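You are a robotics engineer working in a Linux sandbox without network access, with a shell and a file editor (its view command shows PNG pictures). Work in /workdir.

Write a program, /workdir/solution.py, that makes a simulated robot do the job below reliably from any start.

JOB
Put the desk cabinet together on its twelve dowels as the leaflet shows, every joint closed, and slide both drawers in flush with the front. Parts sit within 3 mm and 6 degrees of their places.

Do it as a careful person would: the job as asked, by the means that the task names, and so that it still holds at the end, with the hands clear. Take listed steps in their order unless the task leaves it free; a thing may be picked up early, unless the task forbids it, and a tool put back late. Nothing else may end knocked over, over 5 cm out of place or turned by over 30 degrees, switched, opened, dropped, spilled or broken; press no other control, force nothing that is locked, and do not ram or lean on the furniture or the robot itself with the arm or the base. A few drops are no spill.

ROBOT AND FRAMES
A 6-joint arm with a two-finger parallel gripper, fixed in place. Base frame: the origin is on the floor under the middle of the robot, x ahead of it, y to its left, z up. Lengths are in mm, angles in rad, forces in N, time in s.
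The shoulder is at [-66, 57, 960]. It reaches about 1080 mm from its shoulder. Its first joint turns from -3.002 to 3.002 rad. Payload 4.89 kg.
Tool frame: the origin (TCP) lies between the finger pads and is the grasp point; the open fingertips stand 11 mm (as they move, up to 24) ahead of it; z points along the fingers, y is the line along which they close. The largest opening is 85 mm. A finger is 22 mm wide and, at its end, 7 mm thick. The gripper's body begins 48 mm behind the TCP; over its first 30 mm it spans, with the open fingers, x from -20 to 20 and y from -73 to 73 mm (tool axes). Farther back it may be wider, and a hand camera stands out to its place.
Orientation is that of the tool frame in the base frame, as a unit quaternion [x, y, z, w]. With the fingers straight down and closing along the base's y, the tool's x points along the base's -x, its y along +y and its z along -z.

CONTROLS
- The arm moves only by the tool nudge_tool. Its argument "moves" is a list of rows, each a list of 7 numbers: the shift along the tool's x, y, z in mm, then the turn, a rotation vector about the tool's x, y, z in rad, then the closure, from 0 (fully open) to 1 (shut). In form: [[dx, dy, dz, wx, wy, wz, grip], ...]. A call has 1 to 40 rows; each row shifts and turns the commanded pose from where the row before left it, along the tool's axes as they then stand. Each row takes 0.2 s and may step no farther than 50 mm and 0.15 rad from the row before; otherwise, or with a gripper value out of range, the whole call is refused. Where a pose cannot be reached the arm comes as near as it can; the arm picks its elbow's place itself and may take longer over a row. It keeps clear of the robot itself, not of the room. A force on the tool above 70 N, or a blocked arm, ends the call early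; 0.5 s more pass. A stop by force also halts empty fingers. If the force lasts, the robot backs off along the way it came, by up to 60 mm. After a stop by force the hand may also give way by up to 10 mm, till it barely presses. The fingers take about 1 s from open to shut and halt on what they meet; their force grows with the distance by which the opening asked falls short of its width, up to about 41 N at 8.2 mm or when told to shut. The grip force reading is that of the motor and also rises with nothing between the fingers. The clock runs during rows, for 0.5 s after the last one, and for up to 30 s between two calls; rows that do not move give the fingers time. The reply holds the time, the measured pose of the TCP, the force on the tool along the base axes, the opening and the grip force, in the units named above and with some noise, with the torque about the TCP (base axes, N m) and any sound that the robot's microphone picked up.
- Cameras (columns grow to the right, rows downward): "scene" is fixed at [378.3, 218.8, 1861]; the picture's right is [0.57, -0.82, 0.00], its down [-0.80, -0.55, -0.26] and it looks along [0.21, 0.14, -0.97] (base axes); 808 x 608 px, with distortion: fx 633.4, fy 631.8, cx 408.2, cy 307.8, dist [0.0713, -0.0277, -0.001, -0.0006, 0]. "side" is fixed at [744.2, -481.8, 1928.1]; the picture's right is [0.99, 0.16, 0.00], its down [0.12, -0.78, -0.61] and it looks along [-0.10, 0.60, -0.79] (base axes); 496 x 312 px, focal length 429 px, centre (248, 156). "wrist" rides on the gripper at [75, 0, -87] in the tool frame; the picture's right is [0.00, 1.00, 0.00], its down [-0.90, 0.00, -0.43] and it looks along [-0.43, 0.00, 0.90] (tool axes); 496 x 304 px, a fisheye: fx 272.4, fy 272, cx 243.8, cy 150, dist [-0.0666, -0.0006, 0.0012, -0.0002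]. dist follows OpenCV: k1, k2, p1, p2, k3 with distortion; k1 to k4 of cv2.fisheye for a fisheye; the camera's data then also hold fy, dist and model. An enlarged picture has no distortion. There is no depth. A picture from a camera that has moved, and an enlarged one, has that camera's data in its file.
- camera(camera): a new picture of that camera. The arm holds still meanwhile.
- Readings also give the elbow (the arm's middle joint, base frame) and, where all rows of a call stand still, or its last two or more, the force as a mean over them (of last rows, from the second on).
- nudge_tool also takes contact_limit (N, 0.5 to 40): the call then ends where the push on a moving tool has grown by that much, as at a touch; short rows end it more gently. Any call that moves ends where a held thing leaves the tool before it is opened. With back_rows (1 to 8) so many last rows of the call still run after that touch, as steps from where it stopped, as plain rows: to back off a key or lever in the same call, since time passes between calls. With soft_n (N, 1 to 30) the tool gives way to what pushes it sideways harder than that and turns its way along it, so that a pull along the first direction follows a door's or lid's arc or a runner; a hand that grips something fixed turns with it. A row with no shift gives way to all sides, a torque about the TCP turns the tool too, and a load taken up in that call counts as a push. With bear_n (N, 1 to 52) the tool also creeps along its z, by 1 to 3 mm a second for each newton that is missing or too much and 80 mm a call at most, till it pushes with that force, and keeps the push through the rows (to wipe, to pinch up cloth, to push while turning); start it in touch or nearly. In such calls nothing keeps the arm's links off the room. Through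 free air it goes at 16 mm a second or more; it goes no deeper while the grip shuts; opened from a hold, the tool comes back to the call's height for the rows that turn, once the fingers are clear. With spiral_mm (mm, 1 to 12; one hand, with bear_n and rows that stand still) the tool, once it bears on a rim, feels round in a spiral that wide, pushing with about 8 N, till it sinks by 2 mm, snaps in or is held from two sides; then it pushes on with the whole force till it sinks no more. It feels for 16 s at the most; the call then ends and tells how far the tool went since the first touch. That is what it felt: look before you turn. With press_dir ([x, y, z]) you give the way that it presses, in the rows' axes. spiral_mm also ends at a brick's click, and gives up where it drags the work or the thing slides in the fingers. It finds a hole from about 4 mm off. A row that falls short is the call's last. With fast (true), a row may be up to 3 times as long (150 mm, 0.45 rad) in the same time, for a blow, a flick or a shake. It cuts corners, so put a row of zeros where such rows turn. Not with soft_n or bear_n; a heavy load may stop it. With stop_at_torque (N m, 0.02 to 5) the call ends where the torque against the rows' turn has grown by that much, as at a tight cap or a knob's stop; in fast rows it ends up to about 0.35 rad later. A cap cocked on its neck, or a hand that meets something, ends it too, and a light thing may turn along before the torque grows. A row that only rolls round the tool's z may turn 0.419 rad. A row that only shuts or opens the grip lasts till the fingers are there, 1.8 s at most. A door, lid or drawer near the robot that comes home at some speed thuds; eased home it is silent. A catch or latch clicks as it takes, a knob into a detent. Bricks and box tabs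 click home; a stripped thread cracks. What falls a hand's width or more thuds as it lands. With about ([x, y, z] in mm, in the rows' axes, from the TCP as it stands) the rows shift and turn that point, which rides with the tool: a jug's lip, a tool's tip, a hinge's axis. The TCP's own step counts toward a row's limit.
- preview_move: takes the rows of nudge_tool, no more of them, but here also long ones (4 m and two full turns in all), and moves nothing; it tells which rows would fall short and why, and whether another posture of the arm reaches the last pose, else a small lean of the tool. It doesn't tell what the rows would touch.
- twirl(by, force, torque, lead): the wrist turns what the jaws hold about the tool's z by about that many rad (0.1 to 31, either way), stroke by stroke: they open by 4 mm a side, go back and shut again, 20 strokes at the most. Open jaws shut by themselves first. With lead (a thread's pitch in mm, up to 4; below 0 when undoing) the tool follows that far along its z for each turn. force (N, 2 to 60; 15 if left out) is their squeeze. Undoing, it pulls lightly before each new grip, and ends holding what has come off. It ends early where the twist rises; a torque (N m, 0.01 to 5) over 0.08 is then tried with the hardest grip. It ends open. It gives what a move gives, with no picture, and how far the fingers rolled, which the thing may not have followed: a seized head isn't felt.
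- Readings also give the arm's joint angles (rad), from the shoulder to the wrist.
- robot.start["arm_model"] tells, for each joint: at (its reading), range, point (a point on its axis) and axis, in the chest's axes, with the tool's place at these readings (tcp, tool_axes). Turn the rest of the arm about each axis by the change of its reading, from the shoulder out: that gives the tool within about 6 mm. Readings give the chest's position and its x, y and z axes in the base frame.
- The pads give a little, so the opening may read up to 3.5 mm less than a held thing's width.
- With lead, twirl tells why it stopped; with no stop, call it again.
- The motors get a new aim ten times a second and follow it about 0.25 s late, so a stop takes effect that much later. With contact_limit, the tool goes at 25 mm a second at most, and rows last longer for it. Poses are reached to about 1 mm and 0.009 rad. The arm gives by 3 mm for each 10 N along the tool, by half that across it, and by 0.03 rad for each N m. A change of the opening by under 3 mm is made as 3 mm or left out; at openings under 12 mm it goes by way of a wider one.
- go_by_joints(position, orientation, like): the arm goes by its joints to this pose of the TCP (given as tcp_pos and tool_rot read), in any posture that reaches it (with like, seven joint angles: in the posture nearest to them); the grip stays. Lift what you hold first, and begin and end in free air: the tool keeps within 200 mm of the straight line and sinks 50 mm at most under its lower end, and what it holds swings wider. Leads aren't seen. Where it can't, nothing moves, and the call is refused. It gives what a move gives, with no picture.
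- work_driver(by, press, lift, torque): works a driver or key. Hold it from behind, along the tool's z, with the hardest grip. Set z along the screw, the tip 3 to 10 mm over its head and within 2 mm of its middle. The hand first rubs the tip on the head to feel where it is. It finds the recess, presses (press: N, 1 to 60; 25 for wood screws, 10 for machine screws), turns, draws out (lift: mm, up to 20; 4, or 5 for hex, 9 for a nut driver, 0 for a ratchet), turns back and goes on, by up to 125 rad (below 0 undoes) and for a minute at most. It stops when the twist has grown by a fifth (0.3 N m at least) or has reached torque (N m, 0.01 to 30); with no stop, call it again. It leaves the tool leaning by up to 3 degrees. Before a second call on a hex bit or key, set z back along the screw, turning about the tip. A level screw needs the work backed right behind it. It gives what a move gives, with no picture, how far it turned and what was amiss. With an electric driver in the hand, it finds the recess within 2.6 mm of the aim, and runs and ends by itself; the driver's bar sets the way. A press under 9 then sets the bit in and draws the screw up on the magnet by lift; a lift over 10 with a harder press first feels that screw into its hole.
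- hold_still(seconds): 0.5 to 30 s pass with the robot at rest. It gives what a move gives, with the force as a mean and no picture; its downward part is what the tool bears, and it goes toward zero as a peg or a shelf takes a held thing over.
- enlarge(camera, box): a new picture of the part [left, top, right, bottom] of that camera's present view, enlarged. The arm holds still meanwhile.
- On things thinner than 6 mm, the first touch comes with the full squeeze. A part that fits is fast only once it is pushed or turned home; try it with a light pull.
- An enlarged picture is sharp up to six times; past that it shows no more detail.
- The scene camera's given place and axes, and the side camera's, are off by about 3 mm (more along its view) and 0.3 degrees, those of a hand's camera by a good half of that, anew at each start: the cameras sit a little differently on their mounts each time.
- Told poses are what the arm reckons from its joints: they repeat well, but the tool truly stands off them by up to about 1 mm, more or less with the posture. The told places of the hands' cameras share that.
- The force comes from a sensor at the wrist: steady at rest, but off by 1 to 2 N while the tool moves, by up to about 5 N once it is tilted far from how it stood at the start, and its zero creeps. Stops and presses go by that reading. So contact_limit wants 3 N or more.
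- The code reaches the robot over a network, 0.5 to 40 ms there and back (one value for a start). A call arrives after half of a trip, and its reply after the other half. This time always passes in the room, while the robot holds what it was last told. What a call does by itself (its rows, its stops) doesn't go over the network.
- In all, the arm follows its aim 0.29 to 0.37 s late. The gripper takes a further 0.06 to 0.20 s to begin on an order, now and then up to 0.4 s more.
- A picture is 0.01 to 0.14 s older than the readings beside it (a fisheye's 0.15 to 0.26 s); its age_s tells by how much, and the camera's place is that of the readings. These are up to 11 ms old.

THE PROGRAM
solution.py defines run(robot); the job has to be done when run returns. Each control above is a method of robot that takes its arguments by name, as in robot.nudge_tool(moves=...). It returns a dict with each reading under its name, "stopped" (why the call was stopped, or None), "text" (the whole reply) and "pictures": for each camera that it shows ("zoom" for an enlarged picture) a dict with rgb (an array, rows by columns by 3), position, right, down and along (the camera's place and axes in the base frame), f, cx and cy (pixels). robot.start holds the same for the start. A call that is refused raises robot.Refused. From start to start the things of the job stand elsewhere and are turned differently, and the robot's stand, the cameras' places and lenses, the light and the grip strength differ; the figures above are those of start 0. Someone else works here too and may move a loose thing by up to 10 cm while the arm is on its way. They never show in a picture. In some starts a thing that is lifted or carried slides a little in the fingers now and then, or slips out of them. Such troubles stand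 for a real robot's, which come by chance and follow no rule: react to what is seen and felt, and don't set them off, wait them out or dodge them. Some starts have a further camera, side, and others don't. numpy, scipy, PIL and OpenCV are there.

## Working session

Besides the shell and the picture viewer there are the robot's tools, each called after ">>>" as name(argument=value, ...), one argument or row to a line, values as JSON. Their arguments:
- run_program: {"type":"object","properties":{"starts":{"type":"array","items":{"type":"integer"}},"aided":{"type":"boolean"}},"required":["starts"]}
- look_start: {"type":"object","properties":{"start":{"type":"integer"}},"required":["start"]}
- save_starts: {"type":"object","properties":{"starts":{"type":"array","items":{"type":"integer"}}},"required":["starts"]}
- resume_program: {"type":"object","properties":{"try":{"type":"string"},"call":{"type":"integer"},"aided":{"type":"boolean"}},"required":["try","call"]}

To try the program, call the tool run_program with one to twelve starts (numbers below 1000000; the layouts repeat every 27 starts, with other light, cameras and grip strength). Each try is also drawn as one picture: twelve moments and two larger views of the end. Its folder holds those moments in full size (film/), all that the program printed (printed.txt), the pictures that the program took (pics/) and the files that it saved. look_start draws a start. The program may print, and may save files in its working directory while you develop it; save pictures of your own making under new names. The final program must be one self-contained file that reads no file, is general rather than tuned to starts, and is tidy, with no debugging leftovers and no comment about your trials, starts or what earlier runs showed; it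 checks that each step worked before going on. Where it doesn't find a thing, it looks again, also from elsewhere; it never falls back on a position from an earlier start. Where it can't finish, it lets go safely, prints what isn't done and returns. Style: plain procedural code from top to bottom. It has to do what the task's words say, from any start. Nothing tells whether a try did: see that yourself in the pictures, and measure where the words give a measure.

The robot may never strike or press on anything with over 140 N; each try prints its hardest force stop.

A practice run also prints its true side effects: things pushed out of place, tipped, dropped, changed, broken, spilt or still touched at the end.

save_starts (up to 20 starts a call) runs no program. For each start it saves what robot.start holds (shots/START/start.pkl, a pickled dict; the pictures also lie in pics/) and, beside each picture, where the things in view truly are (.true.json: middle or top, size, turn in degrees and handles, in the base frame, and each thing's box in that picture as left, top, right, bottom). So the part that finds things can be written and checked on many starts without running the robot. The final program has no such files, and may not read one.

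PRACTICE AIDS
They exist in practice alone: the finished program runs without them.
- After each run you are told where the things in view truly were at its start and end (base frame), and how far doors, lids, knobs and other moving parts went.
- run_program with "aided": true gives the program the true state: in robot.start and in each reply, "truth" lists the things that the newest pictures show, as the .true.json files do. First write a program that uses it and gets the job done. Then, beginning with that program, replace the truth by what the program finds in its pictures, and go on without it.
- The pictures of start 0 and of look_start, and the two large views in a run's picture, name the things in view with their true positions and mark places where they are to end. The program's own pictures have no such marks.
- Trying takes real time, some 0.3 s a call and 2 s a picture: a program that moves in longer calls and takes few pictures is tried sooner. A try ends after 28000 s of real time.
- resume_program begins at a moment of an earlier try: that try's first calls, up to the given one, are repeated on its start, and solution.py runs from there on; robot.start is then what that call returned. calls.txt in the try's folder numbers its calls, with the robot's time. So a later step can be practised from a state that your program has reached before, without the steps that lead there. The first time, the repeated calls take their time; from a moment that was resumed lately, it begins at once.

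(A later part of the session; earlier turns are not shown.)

```bash
cd /workdir; cat dev/d_world.py
```

```text
# ---------------------------------------------------------------- the things on the desk
# A thing is a dict with its name, shape and pose T. One that sits in another (its host) or in the hand has its pose there as seat.
# A thing that is lost has no pose, only the last one that was known.

ROUGH = [5, 5, 2, 0.002, 0.002, 0.1]       # slacks for a fit: on the desk at an unknown height,
FLAT = [5, 5, 0.4, 0.002, 0.002, 0.1]      # on the measured desk,
PLAY = [1, 1, 0.3, 0.004, 0.004, 0.02]     # in a seat,
FREE = [5, 5, 5, 0.1, 0.1, 0.1]            # and lying anyhow


def add_thing(name, shape, host=None, seat=None):
    S["things"].append(dict(name=name, shape=shape, T=None, last=None, host=host, seat=seat))


def named(name):
    return next(thing for thing in S["things"] if thing["name"] == name)


def guests(host):
    return [thing for thing in S["things"] if thing["host"] == host["name"]]


def held():
    return next((thing for thing in S["things"] if thing["host"] == "hand"), None)


def lost():
    return [thing for thing in S["things"] if not thing["host"] and thing["T"] is None]


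def pose_of(thing):
    if thing["host"] == "hand":
        return S["tool"] @ thing["seat"]
    if not thing["host"]:
        return thing["T"]
    T = pose_of(named(thing["host"]))
    return None if T is None else T @ thing["seat"]


def known(thing):
    if pose_of(thing) is None:
        raise Trouble("the %s was not found" % thing["name"])
    return pose_of(thing)


def lose(thing, why):
    """Forgets where the thing is, so that the next survey searches for it. Gives the trouble to raise."""
    thing.update(last=pose_of(thing), host=None, T=None)
    return Trouble("the %s %s" % (thing["name"], why))


def whole(host, but=()):
    """The shape of a thing together with what sits in it."""
    inside = [guest for guest in guests(host) if not any(guest is other for other in but)]
    seats = [guest["seat"][:3, 3] for guest in inside]
    even = all(any(np.linalg.norm(p * [-1, -1, 1] - q) < 3 for q in seats) for p in seats)
    return dict(joined([(host["shape"], np.eye(4))] + [(guest["shape"], guest["seat"]) for guest in inside]),
                period=host["shape"]["period"] if even else 2 * math.pi)


def bodies(but=(), grow=0.0):
    """The bodies of all things whose place is known, but for the given ones and what sits in them."""
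    left_out = [thing["name"] for thing in but if thing]
    return [body for thing in S["things"] if thing["name"] not in left_out and thing["host"] not in left_out and pose_of(thing) is not None
            for body in solids(thing["shape"], pose_of(thing), grow)]


def in_the_way(thing):
    """The bodies that may hide the thing."""
    return bodies([thing, held()]) + (solids(whole(held()), pose_of(held()), 2) if held() else [])


def desk_body():
    return [(shift(z=S["desk"]), np.array([330.0, -800, -50]), np.array([1500.0, 1300, 0]))]


def extent(thing, margin=0.0):
    return corners(solids(whole(thing), pose_of(thing), margin))


def middle_of(shape, T):
    box = corners(solids(shape, np.eye(4)))
    return at(T, (box.min(0) + box.max(0)) / 2)


def points_on(shape, T, pitch):
    return np.concatenate([at(place, surface([(lo, hi)], pitch)) for place, lo, hi in solids(shape, T)])


def rests_of(shape):
    return [step(rest) for rest in shape.get("rests", [STANDING])]


def rest_of(thing):
    """The number of the rest that comes nearest to how the thing lies."""
    return int(np.argmin([tilt_of(known(thing) @ inv(rest)) for rest in rests_of(thing["shape"])]))


# ---------------------------------------------------------------- getting about

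def travel(goal, rest=3):
    """Goes to the goal over the top of everything on the desk, and clear of the leaflet."""
    load = held()
    points = np.concatenate([skin(85)[::7]] + ([points_on(whole(load), load["seat"], 25)] if load else []))
    tops = [corners([body])[:, 2].max() for body in bodies([load, named("leaflet")])]
    tops += [S["desk"] + 75] + [S["desk"] + 135 for _ in lost()]
    between = [tool_at(q) for q in np.linspace(posture(S["aim"]), posture(goal), 7)]
    height = max(tops) + 18 + max([T[2, 3] - at(T, points)[:, 2].min() for T in between] + [fingertip(0)])
    others = bodies([load])
    for extra, radius in ((0, 850), (15, 790), (40, 720), (130, 720)):
        up, across, down = route(S["aim"], goal, height + extra, radius)
        if all(gap(at(T, points), others) > 12 and gap(arm_balls(T), others, 62.0) > 0 for T in across[::2]):
            break
    if S["adrift"]:
        move([S["aim"]] + up + across, rest=1)
        anchor(S["aim"])
        up = across = []
    move(up + across + down, rest=rest)
    if np.linalg.norm((S["tool"] - goal)[:3, 3]) > 8:
        raise Trouble("the arm did not get to where it was sent")


def park():
    """Swings the arm out of the scene camera's sight of the desk."""
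    eye = S["overview"]["T"][:3, 3]
    spots = np.array([[x, y, S["desk"]] for x in range(350, 1200, 60) for y in range(-250, 950, 60) if x + 0.9 * y > 680], float)
    rays = unit(spots - eye)
    now = posture(S["aim"])
    options = []
    for swing in (-1.3, -1.0, 1.3, 1.6):
        T = tool_at(np.array([swing, 400, 290, 0, 0, now[5] if held() else 0]))
        clearance = np.linalg.norm(np.cross((arm_balls(T) - eye)[:, None], rays[None]), axis=2).min()
        options.append((min(clearance, 130) - 10 * abs(swing - now[0]), T))
    travel(max(options, key=lambda option: option[0])[1])


def view_of(point, yaw, far):
    """Goes to where the wrist camera sees the point from that far, looking towards yaw or nearly so."""
    others = bodies([held()]) + desk_body()
    load = points_on(whole(held()), held()["seat"], 15) if held() else np.zeros((1, 3))
    for more, turn, lean in itertools.product((0, 60, 130), (0, 0.35, -0.35, 0.8, -0.8), (0.25, 0)):
        T = viewpoint(point, yaw + turn, lean, far + more)
        if reachable(T) and min(hand_gap(T, S["opening"], others), gap(at(T, load), others)) > 15:
            return travel(T)
    raise Trouble("the hand finds no room to look")


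# ---------------------------------------------------------------- finding things

LEANS = [(0, 0, 0)] + [(a * x, a * y, 0) for a in (0.25, 0.5, 0.75) for x, y in ((1, 0), (-1, 0), (0, 1), (0, -1))]
PATCH = 190.0    # half the side of a patch of the desk that is searched in one picture


def search_desk(thing, chart):
    """The pose of a thing that stands anywhere on the desk between the other things, or None."""
    shape, others = whole(thing), bodies([thing])
    found = candidates(chart, shape, chart["desk"] & ~covered(chart, bodies([thing], 6)), 3)
    best = max((fit([chart["view"]], shape, T, ROUGH, (6, 6, 0, 0, 0, 0.08), others) for _, T in found), key=trust)
    T = best[0]
    if shape["period"] > math.pi:
        view = scene_view(corners(solids(shape, T, 15)))
        T = max((fit([view], shape, T @ pose(yaw=yaw), ROUGH, (6, 6, 0, 0, 0, 0.05), others) for yaw in (0, math.pi)), key=trust)[0]
    dbg("  found", thing["name"], T[:3, 3], round(math.degrees(yaw_of(T))), round(best[1], 2), round(trust(best), 2)) #dbg
    return pose(np.r_[T[:2, 3], S["desk"]], yaw_of(T)) if trust(best) > 0.55 else None


def pass_over_known(view):
    """Marks the edges in a picture that the hand and the known things account for, so that a search passes them over."""
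    fresh = np.ones(view["img"].shape[:2], np.float32)
    blanks = view["hand"] + (solids(whole(held()), pose_of(held()), 2) if held() else [])
    for thing in S["things"]:
        if thing["host"] or thing["T"] is None:
            continue
        if thing["shape"] is LEAFLET:
            blanks = blanks + solids(LEAFLET, thing["T"], 4)
        for m in fit_along(pose(thing["T"][:3, 3]), [view], whole(thing), thing["T"], ROUGH, None, bodies([thing]))[2]:
            halves = m["normal"][:, ::-1] * [1, -1] * 2.2 * m["scale"]
            ends = np.round(np.stack([m["uv"] - halves, m["uv"] + halves], 1)).astype(np.int32)
            cv2.polylines(fresh, list(ends), False, 0, int(2 + 1.2 * m["scale"]))
    for box in (corners([body]) for body in blanks):
        if at(inv(view["T"]), box)[:, 2].min() > 5:
            cv2.fillConvexPoly(fresh, cv2.convexHull(np.round(project(view, box)).astype(np.int32)), 0)
    return dict(view, fresh=fresh)


def sight_axes(view, point):
    """A frame at the point whose z runs to the camera."""
    z = unit(view["T"][:3, 3] - point)
    x = unit(np.cross(Y, z))
    return pose(point, R=np.stack([x, np.cross(z, x), z], 1))


def on_top(shape, T, view, others):
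    """The pose moved along the line of sight until it is neither in the other things nor mostly behind them."""
    eye, points = view["T"][:3, 3], points_on(shape, T, 8)
    way = unit(eye - middle_of(shape, T))
    for far in range(0, 130, 4):
        if gap(points + far * way, others) > -4 and hidden(eye, points + far * way, others).mean() < 0.6:
            return pose(far * way) @ T
    return T


def guesses(thing, view, spot):
    """The poses in which a lost thing may lie round the spot, going by one picture, the likeliest first."""
    shape, others = whole(thing), bodies([thing])
    chart = chart_of(view, S["desk"], spot - PATCH, spot + PATCH, 1.5, view["T"][:3, 3] - spot)
    free = read_off(S["chart"], S["chart"]["desk"], np.stack([chart["x"], chart["y"]], -1))
    rough = []
    for rest, lean in itertools.product(rests_of(thing["shape"]), LEANS if "rests" in thing["shape"] else LEANS[:1]):
        lie = step([0, 0, 0, *lean]) @ rest
        lie = raised(lie, corners(solids(shape, rest))[:, 2].min() - corners(solids(shape, lie))[:, 2].min())
        found = candidates(chart, dict(joined([(shape, lie)]), period=shape["period"]), free, 1 if any(lean) else 3)
        rough += [(merit * (1 if any(lean) else 1.2), T @ lie) for merit, T in found if merit > 0]
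    rough = [T for _, T in sorted(rough, key=lambda pair: -pair[0])[:12]]
    rough += [T @ pose(yaw=math.pi) for T in rough[:2] if shape["period"] > math.pi]
    fits = []
    for T in rough:
        for start in (T, on_top(shape, T, view, others)):
            fits.append(fit_along(sight_axes(view, middle_of(shape, start)), [view], shape, start, FREE, (3, 3, 0, 0, 0, 0.05), others))
    fits = sorted((result for result in fits if trust(result) > 0.4), key=evidence, reverse=True)
    for r in fits[:6]: dbg("    guess", thing["name"], middle_of(shape, r[0]), r[0][2, :3] * 100, round(r[1], 2), round(trust(r), 2), round(evidence(r))) #dbg
    dbg_fit("guess " + thing["name"], view, [(shape, r[0]) for r in fits[:1]], others) #dbg
    return [result[0] for result in fits]


def settled(shape, T):
    """The pose put exactly on the desk, if it is nearly one of the shape's rests there."""
    if shape is DOWEL:
        x = unit(np.cross(UP, T[:3, 2]) + [1e-6, 0, 0])
        T = pose(T[:3, 3], R=np.stack([x, np.cross(T[:3, 2], x), T[:3, 2]], 1))
    for rest in rests_of(shape):
        middle = middle_of(shape, T)
        level = pose(np.r_[middle[:2], S["desk"]], yaw_of(T @ inv(rest)))
        level = level @ pose(-middle_of(shape, rest) * [1, 1, 0]) @ rest
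        box = corners(solids(shape, np.eye(4)))
        if np.abs(at(level, box) - at(T, box)).max() < 2.2:
            return level
    return T


def inspect(thing, poses, first_view):
    """Looks from two sides at the place of these guesses. Gives the thing's pose if it is there, else None."""
    shape, others = whole(thing), in_the_way(thing)
    spot = middle_of(shape, poses[0])
    views = []
    for turn in (0.9, -0.9):
        thing["T"] = poses[0]
        try:
            view_of(spot, bearing(spot) + turn, 250)
        finally:
            thing["T"] = None
        views.append(pass_over_known(wrist_view(corners(solids(shape, poses[0], 28)))))
    fits = []
    for T in poses[:8]:
        for span in ((4, 4, 22, 0, 0, 0), (1.5, 1.5, 3, 0.12, 0.12, 0.04), None):
            result = fit_along(sight_axes(first_view, middle_of(shape, T)), views, shape, T, FREE, span, others)
            T = result[0]
        fits.append(result)
    best = max(fits, key=evidence)
    dbg("    inspected", thing["name"], middle_of(shape, best[0]), best[0][2, :3] * 100, round(best[1], 2), round(trust(best), 2), [round(evidence(r)) for r in fits]) #dbg
    for view in views: dbg_fit("inspect " + thing["name"], view, [(shape, best[0])], others) #dbg
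    return settled(thing["shape"], best[0]) if trust(best) > 0.55 else None


def hunt(thing):
    """Searches for a lost thing patch by patch, first where it was last, with the scene camera and with the wrist camera."""
    spots = np.array([(x, y, S["desk"]) for x in range(350, 1200, 240) for y in range(-450, 1000, 240)], float)
    spots = spots[read_off(S["chart"], ndimage.binary_dilation(S["chart"]["desk"], iterations=20), spots)]
    last = spots.mean(0) if thing["last"] is None else np.r_[thing["last"][:2, 3], S["desk"]]
    spots = sorted(spots, key=lambda spot: np.linalg.norm(spot - last))
    for spots, close in (([last], False), ([last], True), (spots, False), (spots, True)):
        for spot in spots:
            patch = spot + np.array([(x, y, 0) for x in (-150, 150) for y in (-150, 150)])
            if close:
                view_of(spot, bearing(spot), 360)
            else:
                park()
            view = pass_over_known(wrist_view(patch) if close else scene_view(patch))
            poses = guesses(thing, view, spot)
            for _ in range(2):
                near = [np.linalg.norm(middle_of(whole(thing), T) - middle_of(whole(thing), poses[0])) < 45 for T in poses]
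                T = inspect(thing, list(itertools.compress(poses, near)), view) if poses else None
                if T is not None:
                    return T
                poses = [T for T, tried in zip(poses, near) if not tried]
    return None


def still_there(thing, view):
    result = fit_along(pose(thing["T"][:3, 3]), [view], whole(thing), thing["T"], ROUGH, (4, 4, 0, 0, 0, 0.03), bodies([thing]))
    dbg("  check", thing["name"], result[0][:3, 3] - thing["T"][:3, 3], round(result[1], 2)) #dbg
    return result[1] > 0.6 or not result[2]


def survey():
    """Checks in a scene picture where the things on the desk are, and searches for those that are not there."""
    park()
    S["overview"] = view = scene_view()
    S["chart"] = desk_map(view, S["desk"])
    for thing in S["things"]:
        if not thing["host"] and thing["T"] is not None:
            if not still_there(thing, view) and not still_there(thing, scene_view(extent(thing, 25))):
                lose(thing, "has moved")
    for thing in lost():
        if thing["last"] is None:
            thing["T"] = search_desk(thing, S["chart"])
    for thing in lost():
        thing["T"] = hunt(thing)


def calibrate():
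    """Looks at the base from several sides and solves for the wrist camera's true mount and the desk's height."""
    base = named("base")
    rough = T = known(base)
    sights = []
    for yaw, lean, far in [(0, 0.5, 270), (1.3, 0.3, 300), (2.4, 0, 270), (0.6, 0, 300), (-1.3, 0.3, 300), (-2.6, 0, 270)]:
        travel(viewpoint(at(T, (0, 0, BASE_TOP)), bearing(T[:3, 3]) + yaw, lean, far))
        view = wrist_view(corners(solids(BASE, T, 14)))
        seen, score, matches = fit([view], BASE, T, [5, 5, 5, 0.02, 0.02, 0.1], (14, 14, 6, 0, 0, 0.03), bodies([base]))
        dbg("cal", seen[:3, 3], turn_of(seen) * 1000, round(score, 2)) #dbg
        if score < 0.65 or np.linalg.norm(seen[:2, 3] - T[:2, 3]) > (12 if sights else 20):
            base.update(T=None, last=None)
            raise Trouble("the base is not where it was seen")
        sights += matches
        T = pose(seen[:3, 3], yaw_of(seen))

    def misfit(x):
        place = T @ step([x[0], x[1], x[2], 0, 0, x[3]])
        errors = [x[4:] / np.repeat([0.7, 0.0012], 3)]
        for m in sights:
            view = dict(m["view"], T=m["view"]["T"] @ step(x[4:]))
            errors.append(np.sqrt(m["vote"]) * dot(project(view, at(place, m["P"])) - m["uv"], m["normal"]))
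        return np.concatenate(errors)

    x = optimize.least_squares(misfit, np.zeros(10), x_scale="jac").x
    if np.sqrt(np.mean(misfit(x) ** 2)) > 1.2:
        base.update(T=None, last=None)
        raise Trouble("the pictures of the base do not agree")
    base["T"] = T @ step([x[0], x[1], x[2], 0, 0, x[3]])
    S.update(mount=step(x[4:]), desk=base["T"][2, 3], scene_error=pose(base["T"][:3, 3] - rough[:3, 3]))
    for thing in S["things"]:
        if thing["T"] is not None and thing is not base:
            thing["T"] = S["scene_error"] @ thing["T"]
    dbg("calibrated", base["T"][:3, 3], math.degrees(yaw_of(base["T"])), x[4:7], x[7:] * 1000, "rms", np.sqrt(np.mean(misfit(x) ** 2))) #dbg


def look(thing):
    """Corrects, by a wrist picture from here, the pose of a thing on the desk. Gives the picture."""
    view = wrist_view(extent(thing, 14))
    shifty = [guest for guest in guests(thing) if thing["shape"] is BASE and (guest["shape"] is PANEL or guest["shape"] is DRAWER)]
    shape = whole(thing, shifty)
    others = in_the_way(thing) + [body for guest in shifty for body in solids(guest["shape"], pose_of(guest), 1)]
    score = -1.0
    for span, gain in ((None, 0), ((4, 4, 0, 0, 0, 0.03), 0.03), ((24, 24, 0, 0, 0, 0.2), 0.08)):
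        if score + 2.5 * gain < 1:
            tried = fit_along(pose(np.r_[thing["T"][:2, 3], S["desk"]]), [view], shape, thing["T"], FLAT, span, others)
            dbg("  look", thing["name"], tried[0][:3, 3] - thing["T"][:3, 3], round(1000 * yaw_of(tried[0] @ inv(thing["T"]))), round(tried[1], 2)) #dbg
            if tried[1] > score + gain:
                T, score, _ = tried
    dbg_fit(thing["name"], view, [(shape, T)], others) #dbg
    if score < 0.58:
        raise lose(thing, "is not where it was seen")
    thing["T"] = pose(np.r_[T[:2, 3], thing["T"][2, 3]], yaw_of(T @ inv(thing["T"]))) @ pose(R=thing["T"][:3, :3])
    return view


def look_in_seat(thing, view, slack=PLAY, span=(2, 2, 0, 0, 0, 0.03)):
    """Corrects the pose of a thing in its host by a picture. Tells whether the picture shows it there."""
    T, score, _ = fit([view], thing["shape"], pose_of(thing), slack, span, in_the_way(thing))
    dbg("  seat", thing["name"], (inv(pose_of(thing)) @ T)[:3, 3], 1000 * turn_of(inv(pose_of(thing)) @ T), round(score, 2)) #dbg
    if score > 0.5:
        change = inv(named(thing["host"])["T"]) @ T @ inv(thing["seat"])
        for part in [thing] + [other for other in guests(named(thing["host"])) if other.get("stands on") == thing["name"]]:
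            part["seat"] = change @ part["seat"]
    return score > 0.5


def look_in_hand():
    """Corrects how the held thing sits in the fingers; it may have slid along the pads or turned between them."""
    thing = held()
    view = wrist_view(extent(thing, 10))
    T, closing = view["tool"] @ thing["seat"], view["tool"][:3, 1]
    level = unit(np.cross(UP, closing))
    pads = pose(at(view["tool"], (0, 0, 12)), R=np.stack([level, closing, np.cross(level, closing)], 1))
    edge_on = thing["shape"] is PANEL and thing["grip"]["width"] < 10
    shape, across = (HELD_DOWEL, 0) if thing["shape"] is DOWEL else (HELD_PANEL, 0) if edge_on else (whole(thing), 1)
    sag = 0.02 if thing["shape"] is DRAWER else 0.004
    score = -1.0
    for slide, swing, gain in ((0, 0, 0), (9, 0.25, 0.06), (26, 0.6, 0.15)):
        if score + 2.5 * gain < 1:
            slack = [0.1 + 2 * across, 0.3, 2, sag, 0.05, 0.004] if slide else [0.1 + 0.3 * across, 0.3, 0.4, sag, 0.01, 0.004]
            tried = fit_along(pads, [view], shape, T, slack, (0.6 * slide * across, 0, slide, 0, swing, 0) if slide else None, bodies([thing]))
            dbg("  in hand", thing["name"], (inv(pads) @ tried[0] @ inv(T) @ pads)[:3, 3], 1000 * turn_of(inv(pads) @ tried[0] @ inv(T) @ pads), round(tried[1], 2)) #dbg
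            if tried[1] > score + 1.6 * gain:
                seen, score, _ = tried
    dbg_fit("held " + thing["name"], view, [(shape, seen)], bodies([thing])) #dbg
    if score > 0.45:
        thing["seat"] = inv(view["tool"]) @ seen
```

```bash
cd /workdir; cat dev/e_task.py
```

```text
# ---------------------------------------------------------------- choosing a grip
# A grip has the tool's pose in the thing's frame as the fingers close (take) and from then on (hold).

STANDOFF = 55.0
LEAST_ROOM = 2.5
LIFT = shift(z=25)


def tools_round(point, axis, width, pinch):
    """The tool poses that close along the axis with the fingertips, or for a pinch the pads' lowest corner, at the point."""
    down = np.array([0, -1.0, 0] if pinch else [0, 0, -1.0])
    for y in (np.array(axis, float), -np.array(axis, float)):
        for angle in (np.arange(-6, 7) if pinch else np.arange(36)) * math.pi / 18:
            z = math.cos(angle) * down + math.sin(angle) * np.cross(y, down)
            x = np.cross(y, z)
            yield pose(point - z * fingertip(width) - 11 * pinch * np.sign(round(x @ down, 6)) * x, R=np.stack([x, y, z], 1))


def grips_of(shape, nudged=False):
    key = (id(shape), nudged)
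    if key not in S["grips"]:
        S["grips"][key] = found = []
        flips = [about(middle_of(shape, np.eye(4)), math.pi * np.array(axis)) for axis in shape.get("flips", [])]
        for pinch in (False, True)[:2 - nudged]:
            for point, axis, width, cost in shape.get("pinches" if pinch else "holds", []):
                if nudged:
                    changes = [(about(point, turn), 4 * np.linalg.norm(turn)) for turn in shape.get("nudges", [])]
                else:
                    changes = [(np.eye(4), 0)] + [(flip, 0.3) for flip in flips]
                found += [dict(hold=hold, take=change @ hold, width=width, open=82 if nudged else min(width + 17, 84),
                               nudged=nudged, pinch=pinch, cost=cost + extra)
                          for hold in tools_round(point, axis, width, pinch) for change, extra in changes]
    return S["grips"][key]


def strain(tools):
    """How awkward these tool poses are: a lean costs most, a camera on the side away from the robot a little."""
    lean = np.arccos(np.clip(-tools[..., 2, 2], -1, 1))
    cost = 3 * lean ** 2 + 0.15 * (1 + dot(tools[..., :3, 0], outward(tools[..., :3, 3])))
    return np.where((lean < 1.1) & reachable(tools, 4), cost, np.inf)


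def room(shape, T, grip, way, taking, others):
    """How much room the hand has to take a thing from T or to leave it there; way moves it from there into free air."""
    tool = T @ grip["take" if taking else "hold"]
    path = [tool, tool @ shift(z=-STANDOFF / 2), tool @ shift(z=-STANDOFF)]
    if not reachable(np.array([tool, path[-1], way @ tool]), 4).all():
        return -1.0
    own = solids(shape, T)
    tests = [(tool, grip["width"] + 8, [] if taking and grip["nudged"] else own)]
    tests += [(P, grip["open"], own) for P in path] + [(way @ tool, grip["width"], [])]
    brush = LEAST_ROOM + 0.5 if grip["pinch"] and abs(T[2, 1]) > 0.9 else 0.0    # a pinch may brush what the thing lies on
    least = 1e3
    for P, opening, itself in tests:
        least = min(least, hand_gap(raised(P, brush), opening, others))
        if least >= LEAST_ROOM:
            least = min(least, 2 * hand_gap(P, opening, itself))
        if least < LEAST_ROOM:
            break
    return least


def round_about(thing):
    return bodies([thing]) + desk_body()


def take_costs(thing, grips):
    """What it costs to take the thing with each grip. After trouble, chance mixes them, so that another grip gets its turn."""
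    mix = np.random.default_rng(S["troubles"]).random(len(grips)) * min(1.0, 0.4 * max(0, S["troubles"] - 1))
    lying = "pinches" in thing["shape"] and abs(known(thing)[2, 1]) > 0.85 and thing is not held()
    costs = np.array([np.inf if lying and not grip["pinch"] else grip["cost"] for grip in grips])
    return costs + strain(known(thing) @ np.array([grip["take"] for grip in grips])) + mix


def plan(thing, goals, way, grips=None):
    """The best grip with which the thing can be taken from where it is to one of the goals, or None."""
    grips = grips or grips_of(thing["shape"])
    shape, T, others = whole(thing), known(thing), round_about(thing)
    costs = take_costs(thing, grips)
    grips, costs = list(itertools.compress(grips, costs < np.inf)), costs[costs < np.inf]
    if not grips:
        return None
    costs = costs[:, None] + 1.5 * strain(np.array(goals)[None] @ np.array([grip["hold"] for grip in grips])[:, None])
    best, lowest, rooms, left = None, np.inf, {}, 400
    for i, j in zip(*np.unravel_index(np.argsort(costs, axis=None), costs.shape)):
        if costs[i, j] >= lowest or left < 0:
            break
        if i not in rooms:
            rooms[i] = 7.0 if thing is held() else room(shape, T, grips[i], LIFT, True, others)
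        if rooms[i] >= LEAST_ROOM:
            least = min(rooms[i], room(shape, goals[j], grips[i], way, False, others))
            left -= 30 if best else 1
            if least >= LEAST_ROOM and costs[i, j] + 0.12 * max(0, 7 - least) < lowest:
                best, lowest = dict(grips[i], room=least), costs[i, j] + 0.12 * max(0, 7 - least)
    return best


def grips_for(thing, rest, nudged):
    """The best few grips that have room where the thing is, and with which it can be turned to this rest."""
    if thing is held():
        return [dict(thing["grip"], hold=inv(thing["seat"]), take=inv(thing["seat"]))]
    grips = [grip for grip in grips_of(thing["shape"], nudged) if (rest @ grip["hold"])[2, 2] < -0.46]
    if not grips:
        return []
    costs = take_costs(thing, grips) + np.array([3 * math.acos(-min(1.0, max(-1.0, (rest @ grip["hold"])[2, 2]))) ** 2 for grip in grips])
    shape, others = whole(thing), round_about(thing)
    fitting = (grips[k] for k in np.argsort(costs) if costs[k] < np.inf and room(shape, known(thing), grips[k], LIFT, True, others) >= LEAST_ROOM)
    return list(itertools.islice(fitting, 20))


# ---------------------------------------------------------------- choosing a place to set a thing down

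def clearance_map(taken):
    """For each place of the desk's chart: how far it lies, seen from above, from the bodies and from the desk's edge."""
    chart = S["chart"]
    free = ~covered(chart, taken) & ndimage.binary_erosion(chart["desk"], iterations=6)
    return cv2.distanceTransform(free.astype(np.uint8), cv2.DIST_L2, 5) * chart["cell"]


def drawer_lane(bays=BAY_X):
    """The room in front of the cabinet that a drawer needs on its way in."""
    return dict(boxes=[((x - 48, -222, BASE_TOP + 2), (x + 48, FRONT_Y, 100)) for x in bays])


def free_spots(thing, rest):
    """Poses on the desk in which the thing, resting in this way, has room round it, the nearest first."""
    now = known(thing)
    clearance = clearance_map(bodies([thing]) + solids(drawer_lane(), known(named("base"))))
    box = corners(solids(whole(thing), rest))
    footprint = surface([(box.min(0) * [1, 1, 0], box.max(0) * [1, 1, 0] + UP)], 20)[::2]
    places = np.array([(x, y, S["desk"]) for x in range(200, 1000, 20) for y in range(-500, 900, 20)])
    places = places[(distance(places) > 480) & (distance(places) < 880)]
    spots = []
    for turn in np.arange(-5, 7) * math.pi / 6:
        yaw = yaw_of(now @ inv(rest)) + turn
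        least = read_off(S["chart"], clearance, places[:, None] + at(pose(yaw=yaw), footprint)).min(1)
        costs = np.linalg.norm(places - now[:3, 3], axis=1) + 30 * abs(turn) + 4 * np.maximum(0, 60 - least)
        spots += [(cost, p, yaw) for cost, p in zip(costs[least > 15], places[least > 15])]
    spots.sort(key=lambda spot: spot[0])
    return [pose(p, yaw) @ rest for _, p, yaw in spots[:10] + spots[10:1200:17]]


def stations(thing, rest):
    """Where the thing can be left in this rest, as (host, pose). A panel stands only in the rack."""
    if thing["shape"] is PANEL and abs(rest[2, 1]) < 0.5:
        rack = named("rack")
        slots = [p for p in RACK_SEATS if all(guest is thing or abs(guest["seat"][1, 3] - p[1]) > 10 for guest in guests(rack))]
        return [(rack, known(rack) @ pose(p) @ turn @ rest) for p in slots for turn in HALF_TURNS]
    return [(None, T) for T in free_spots(thing, rest)]


def plan_move(thing, rests, will_do):
    """A grip, a host and a pose for leaving the thing in one of the rests, such that will_do() holds with it there; or None."""
    now = dict(thing)
    for nudged, rest in itertools.product((False, True), rests):
        grips = grips_for(thing, rest, nudged)
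        for host, T in stations(thing, rest) if grips else []:
            grip = plan(thing, [T], LIFT, grips)
            thing.update(host=None, T=T)
            fine = grip and will_do()
            thing.update(now)
            if fine:
                return grip, host, T
    return None


# ---------------------------------------------------------------- taking and leaving things

HALF_TURNS = [np.eye(4), pose(yaw=math.pi)]


def pick(thing, grip, lift=25):
    """Looks at the thing from close by and takes it. Gives False if it lies so differently that the grip will not do."""
    dbg("pick", thing["name"], "lean %.0f" % math.degrees(math.pi - tilt_of(known(thing) @ grip["take"])), "room %.1f" % grip["room"], grip["hold"][:3, 3], "nudged" * grip["nudged"], "pinch" * grip["pinch"]) #dbg
    S["grip"] = grip["open"]
    travel(known(thing) @ grip["take"] @ shift(z=-STANDOFF))
    view = look(named(thing["host"]) if thing["host"] else thing)
    if thing["host"] and not look_in_seat(thing, view, [0.5, 0.5, 0.2, 0.004, 0.004, 0.004] if thing["shape"] is DOWEL else PLAY, None):
        raise lose(thing, "is not in the " + thing["host"])
    tool = pose_of(thing) @ grip["take"]
    if np.linalg.norm((tool @ shift(z=-STANDOFF) - S["aim"])[:3, 3]) > 12:
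        return False
    if room(whole(thing), pose_of(thing), grip, shift(z=lift), True, round_about(thing)) < 1:
        return False
    move([tool @ shift(z=-STANDOFF + 10), tool @ shift(z=-30)], 25)
    if touch(tool, 5, 5) and np.linalg.norm((S["tool"] - tool)[:3, 3]) > 3:
        raise lose(thing, "could not be reached, the fingers met something")
    set_grip(SHUT, 1)
    dbg("  gripped", S["opening"], S["force"]) #dbg
    if not max(0.6 * grip["width"], grip["width"] - 4) < S["opening"] < grip["width"] + (12 if grip["nudged"] else 2.5):
        why = "was not gripped, the fingers closed to %.1f mm" % S["opening"]
        set_grip(grip["open"])
        raise lose(thing, why)
    off = inv(tool) @ S["tool"]
    thing.update(host="hand", seat=inv(grip["hold"] @ step([off[0, 3], 0, off[2, 3], 0, turn_of(off)[1], 0])), grip=grip)
    thing["stands on"] = None
    if lift:
        move([raised(tool, lift)], 9)
    return True


def tool_for(T):
    """The tool pose that puts the held thing at T."""
    return T @ inv(held()["seat"])


def let_go(host, T):
    """Opens the fingers and backs off; the thing that they held stays at the pose T in that host, or on the desk."""
    thing = held()
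    set_grip(thing["grip"]["open"], 1)
    thing.update(host=host and host["name"], T=T, seat=T)
    move([S["aim"] @ shift(z=-32)], 16)


def best_goal(goals, way):
    """Which of the goals suits the held thing as it sits in the fingers, or None."""
    thing = held()
    grip = dict(thing["grip"], hold=inv(thing["seat"]))
    costs = strain(np.array(goals) @ grip["hold"])
    return next((k for k in np.argsort(costs) if costs[k] < np.inf and room(whole(thing), goals[k], grip, way, False, round_about(thing)) > 0), None)


def set_down(T):
    travel(tool_for(LIFT @ T))
    look_in_hand()
    move([tool_for(raised(T, 14))], 20)
    touch(tool_for(raised(T, -8)), 3.5, 2)
    let_go(None, T)


def lower_in(T, depth, force):
    """Lowers the held thing by that depth into its place at T, feeling for the way in. Gives what it still lacks."""
    tool = tool_for(T)

    def lack():
        return S["tool"][2, 3] - tool[2, 3]

    for tries_left in (2, 1, 0):
        touch(raised(tool, -1.5), 5, 2.5)
        dbg("  lowered", round(lack(), 1), S["tool"][:2, 3] - tool[:2, 3]) #dbg
        if depth - 3 < lack() < depth + 2.5:
            press(10, tool[2, 3], 3)
        if not depth - 3 < lack() < depth + 2.5 or not tries_left:
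            break
        move([S["aim"]], rest=3, bear_n=10, spiral_mm=3, press_dir=[float(v) for v in -S["aim"][2, :3]])
        tool = pose(np.r_[S["tool"][:2, 3], tool[2, 3]], R=tool[:3, :3])
        S["aim"] = raised(tool, lack())
    if 1 < lack() < depth - 3:
        press(force, tool[2, 3], 5)
    return lack()


def put_in(host, way_in, turns, depth, force, beside=(), aside=0):
    """Puts the held thing into its host and lets go. Tells whether it went in.

    way_in() gives the thing's poses in the host from free air to its seat; the last leg goes down, by depth into a hole or groove.
    The host and the parts beside the seat are looked at first, from aside if the thing hides them."""
    thing = held()

    def best_path():
        paths = [[known(host) @ seat @ turn for seat in way_in()] for turn in turns]
        k = best_goal([path[-1] for path in paths], paths[0][0] @ inv(paths[0][-1]))
        return None if k is None else paths[k]

    for _ in range(3):
        path = best_path()
        if path is None:
            return False
        hover = tool_for(path[0])
        if aside:
            sides = [raised(hover, 45) @ shift(30, y, 0) for y in (-aside, aside)]
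            hover = tool_at(within_reach(posture(min(sides, key=lambda T: distance(T[:3, 3])))))
        travel(hover)
        look_in_hand()
        view = look(host)
        for part in beside:
            look_in_seat(part, view)
        path = best_path()
        if path is None or np.linalg.norm(turn_of(inv(hover) @ tool_for(path[0]))) > 0.3:
            continue
        tools = [tool_for(T) for T in path[:-1]]
        move([pose(np.r_[tools[0][:2, 3], max(hover[2, 3], tools[0][2, 3])], R=tools[0][:3, :3]), tools[0]], 25)
        passed = tools[:1] + list(itertools.takewhile(lambda T: not touch(T, 4 if T is tools[1] else 10, 5), tools[1:]))
        if len(passed) == len(tools):
            lack = lower_in(path[-1], depth, force)
            if lack > 2:
                look_in_hand()
                lack = pose_of(thing)[2, 3] - path[-1][2, 3]
            if lack < min(depth - 4, 12):
                let_go(host, inv(host["T"]) @ raised(path[-1], max(0.0, lack)))
                return True
        dbg("  retreat", len(passed), len(tools)) #dbg
        for T in passed[::-1]:
            touch(T, 25, 5)
    return False


def straight_down(seat, depth):
    return [raised(seat, depth + 18), seat]


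def move_thing(thing, will_do=None):
    """Leaves the thing where will_do() holds, or else in a handier rest or with more room. Tells whether there is a way to."""
    rests = rests_of(thing["shape"])
    rests = rests if thing is held() else rests[:rest_of(thing) + 1]
    found = (will_do and plan_move(thing, rests, will_do)) or plan_move(thing, rests, lambda: True)
    if not found:
        return False
    grip, host, T = found
    dbg("move", thing["name"], "from", pose_of(thing)[:3, 3], "to", T[:3, 3], T[2, :3], host and host["name"]) #dbg
    thing.setdefault("home", pose_of(thing))
    if thing is held() or pick(thing, grip):
        if host is None:
            set_down(T)
        else:
            seat = inv(host["T"]) @ T
            if not put_in(host, lambda: straight_down(seat, RACK_DEPTH), [np.eye(4)], RACK_DEPTH, 8):
                raise Trouble("the %s did not go into the %s" % (thing["name"], host["name"]))
    return True


def clear_round(thing):
    """Moves a neighbour that keeps the hand from the thing. Tells whether there is one."""
    def within_grasp():
        return any(grips_for(thing, rest, False) for rest in rests_of(thing["shape"]))

    loose = [other for other in S["things"] if other is not thing and not other["host"] and other["T"] is not None and "holds" in other["shape"]]
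    for other in sorted(loose, key=lambda other: np.linalg.norm((other["T"] - known(thing))[:2, 3]))[:3]:
        T, other["T"] = other["T"], None
        helps = within_grasp()
        other["T"] = T
        if helps and move_thing(other, within_grasp):
            return True
    return False


def take(thing, goals, way):
    """Picks the thing up with a grip that suits one of the goals. One that lies badly or out of reach is moved first."""
    def will_do():
        return plan(thing, goals, way)

    rack, surveyed = named("rack"), False
    for _ in range(9):
        if thing is held():
            if best_goal(goals, way) is not None:
                return
            grip = None
        else:
            grip = will_do()
        if grip:
            pick(thing, grip)
        elif not surveyed:
            survey()
            surveyed = True
        elif thing["shape"] is PANEL and thing is not held() and distance(known(rack)[:3, 3]) > 850:
            if not move_thing(rack, lambda: distance(rack["T"][:3, 3]) < 800):
                break
        elif not move_thing(thing, will_do) and (thing is held() or not clear_round(thing)):
            break
    raise Trouble("no way was found to take the %s" % thing["name"])


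def push_home(point, above, force):
    """Presses with shut fingers on what stands about that far above the point. Gives how far above the point it ends."""
    options = []
    for lean in (0, 0.1, 0.2, 0.3, 0.45):
        for yaw in [yaw_of(S["aim"]) + math.pi] * (lean == 0) + [bearing(point) + turn for turn in (0, -0.8, 0.8)]:
            tool = pointing_down(point, yaw, lean) @ shift(-11 if lean else 0, 0, -fingertip(0))
            if reachable(raised(tool, above + 20), 4):
                options.append(tool)
    tool = next((T for T in options if hand_gap(raised(T, above + 8), 0, bodies()) > 3), None)
    if tool is None:
        raise Trouble("the hand finds no room to press")
    high = raised(tool, above + 12)
    if np.linalg.norm((high - S["aim"])[:3, 3]) < 45 and np.linalg.norm(turn_of(inv(high) @ S["aim"])) < 0.3:
        move([high], 20)
    else:
        travel(high, 0)
    if S["grip"] != SHUT:
        set_grip(SHUT)
    if touch(raised(tool, -4), 4, 2.5):
        dbg("  touch", round(S["tool"][2, 3] - tool[2, 3], 2)) #dbg
        press(force, tool[2, 3] - 0.2)
    left = S["tool"][2, 3] - tool[2, 3]
    dbg("  pressed", round(left, 2)) #dbg
    move([raised(tool, max(left, 0) + 12)], 15)
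    return left
```

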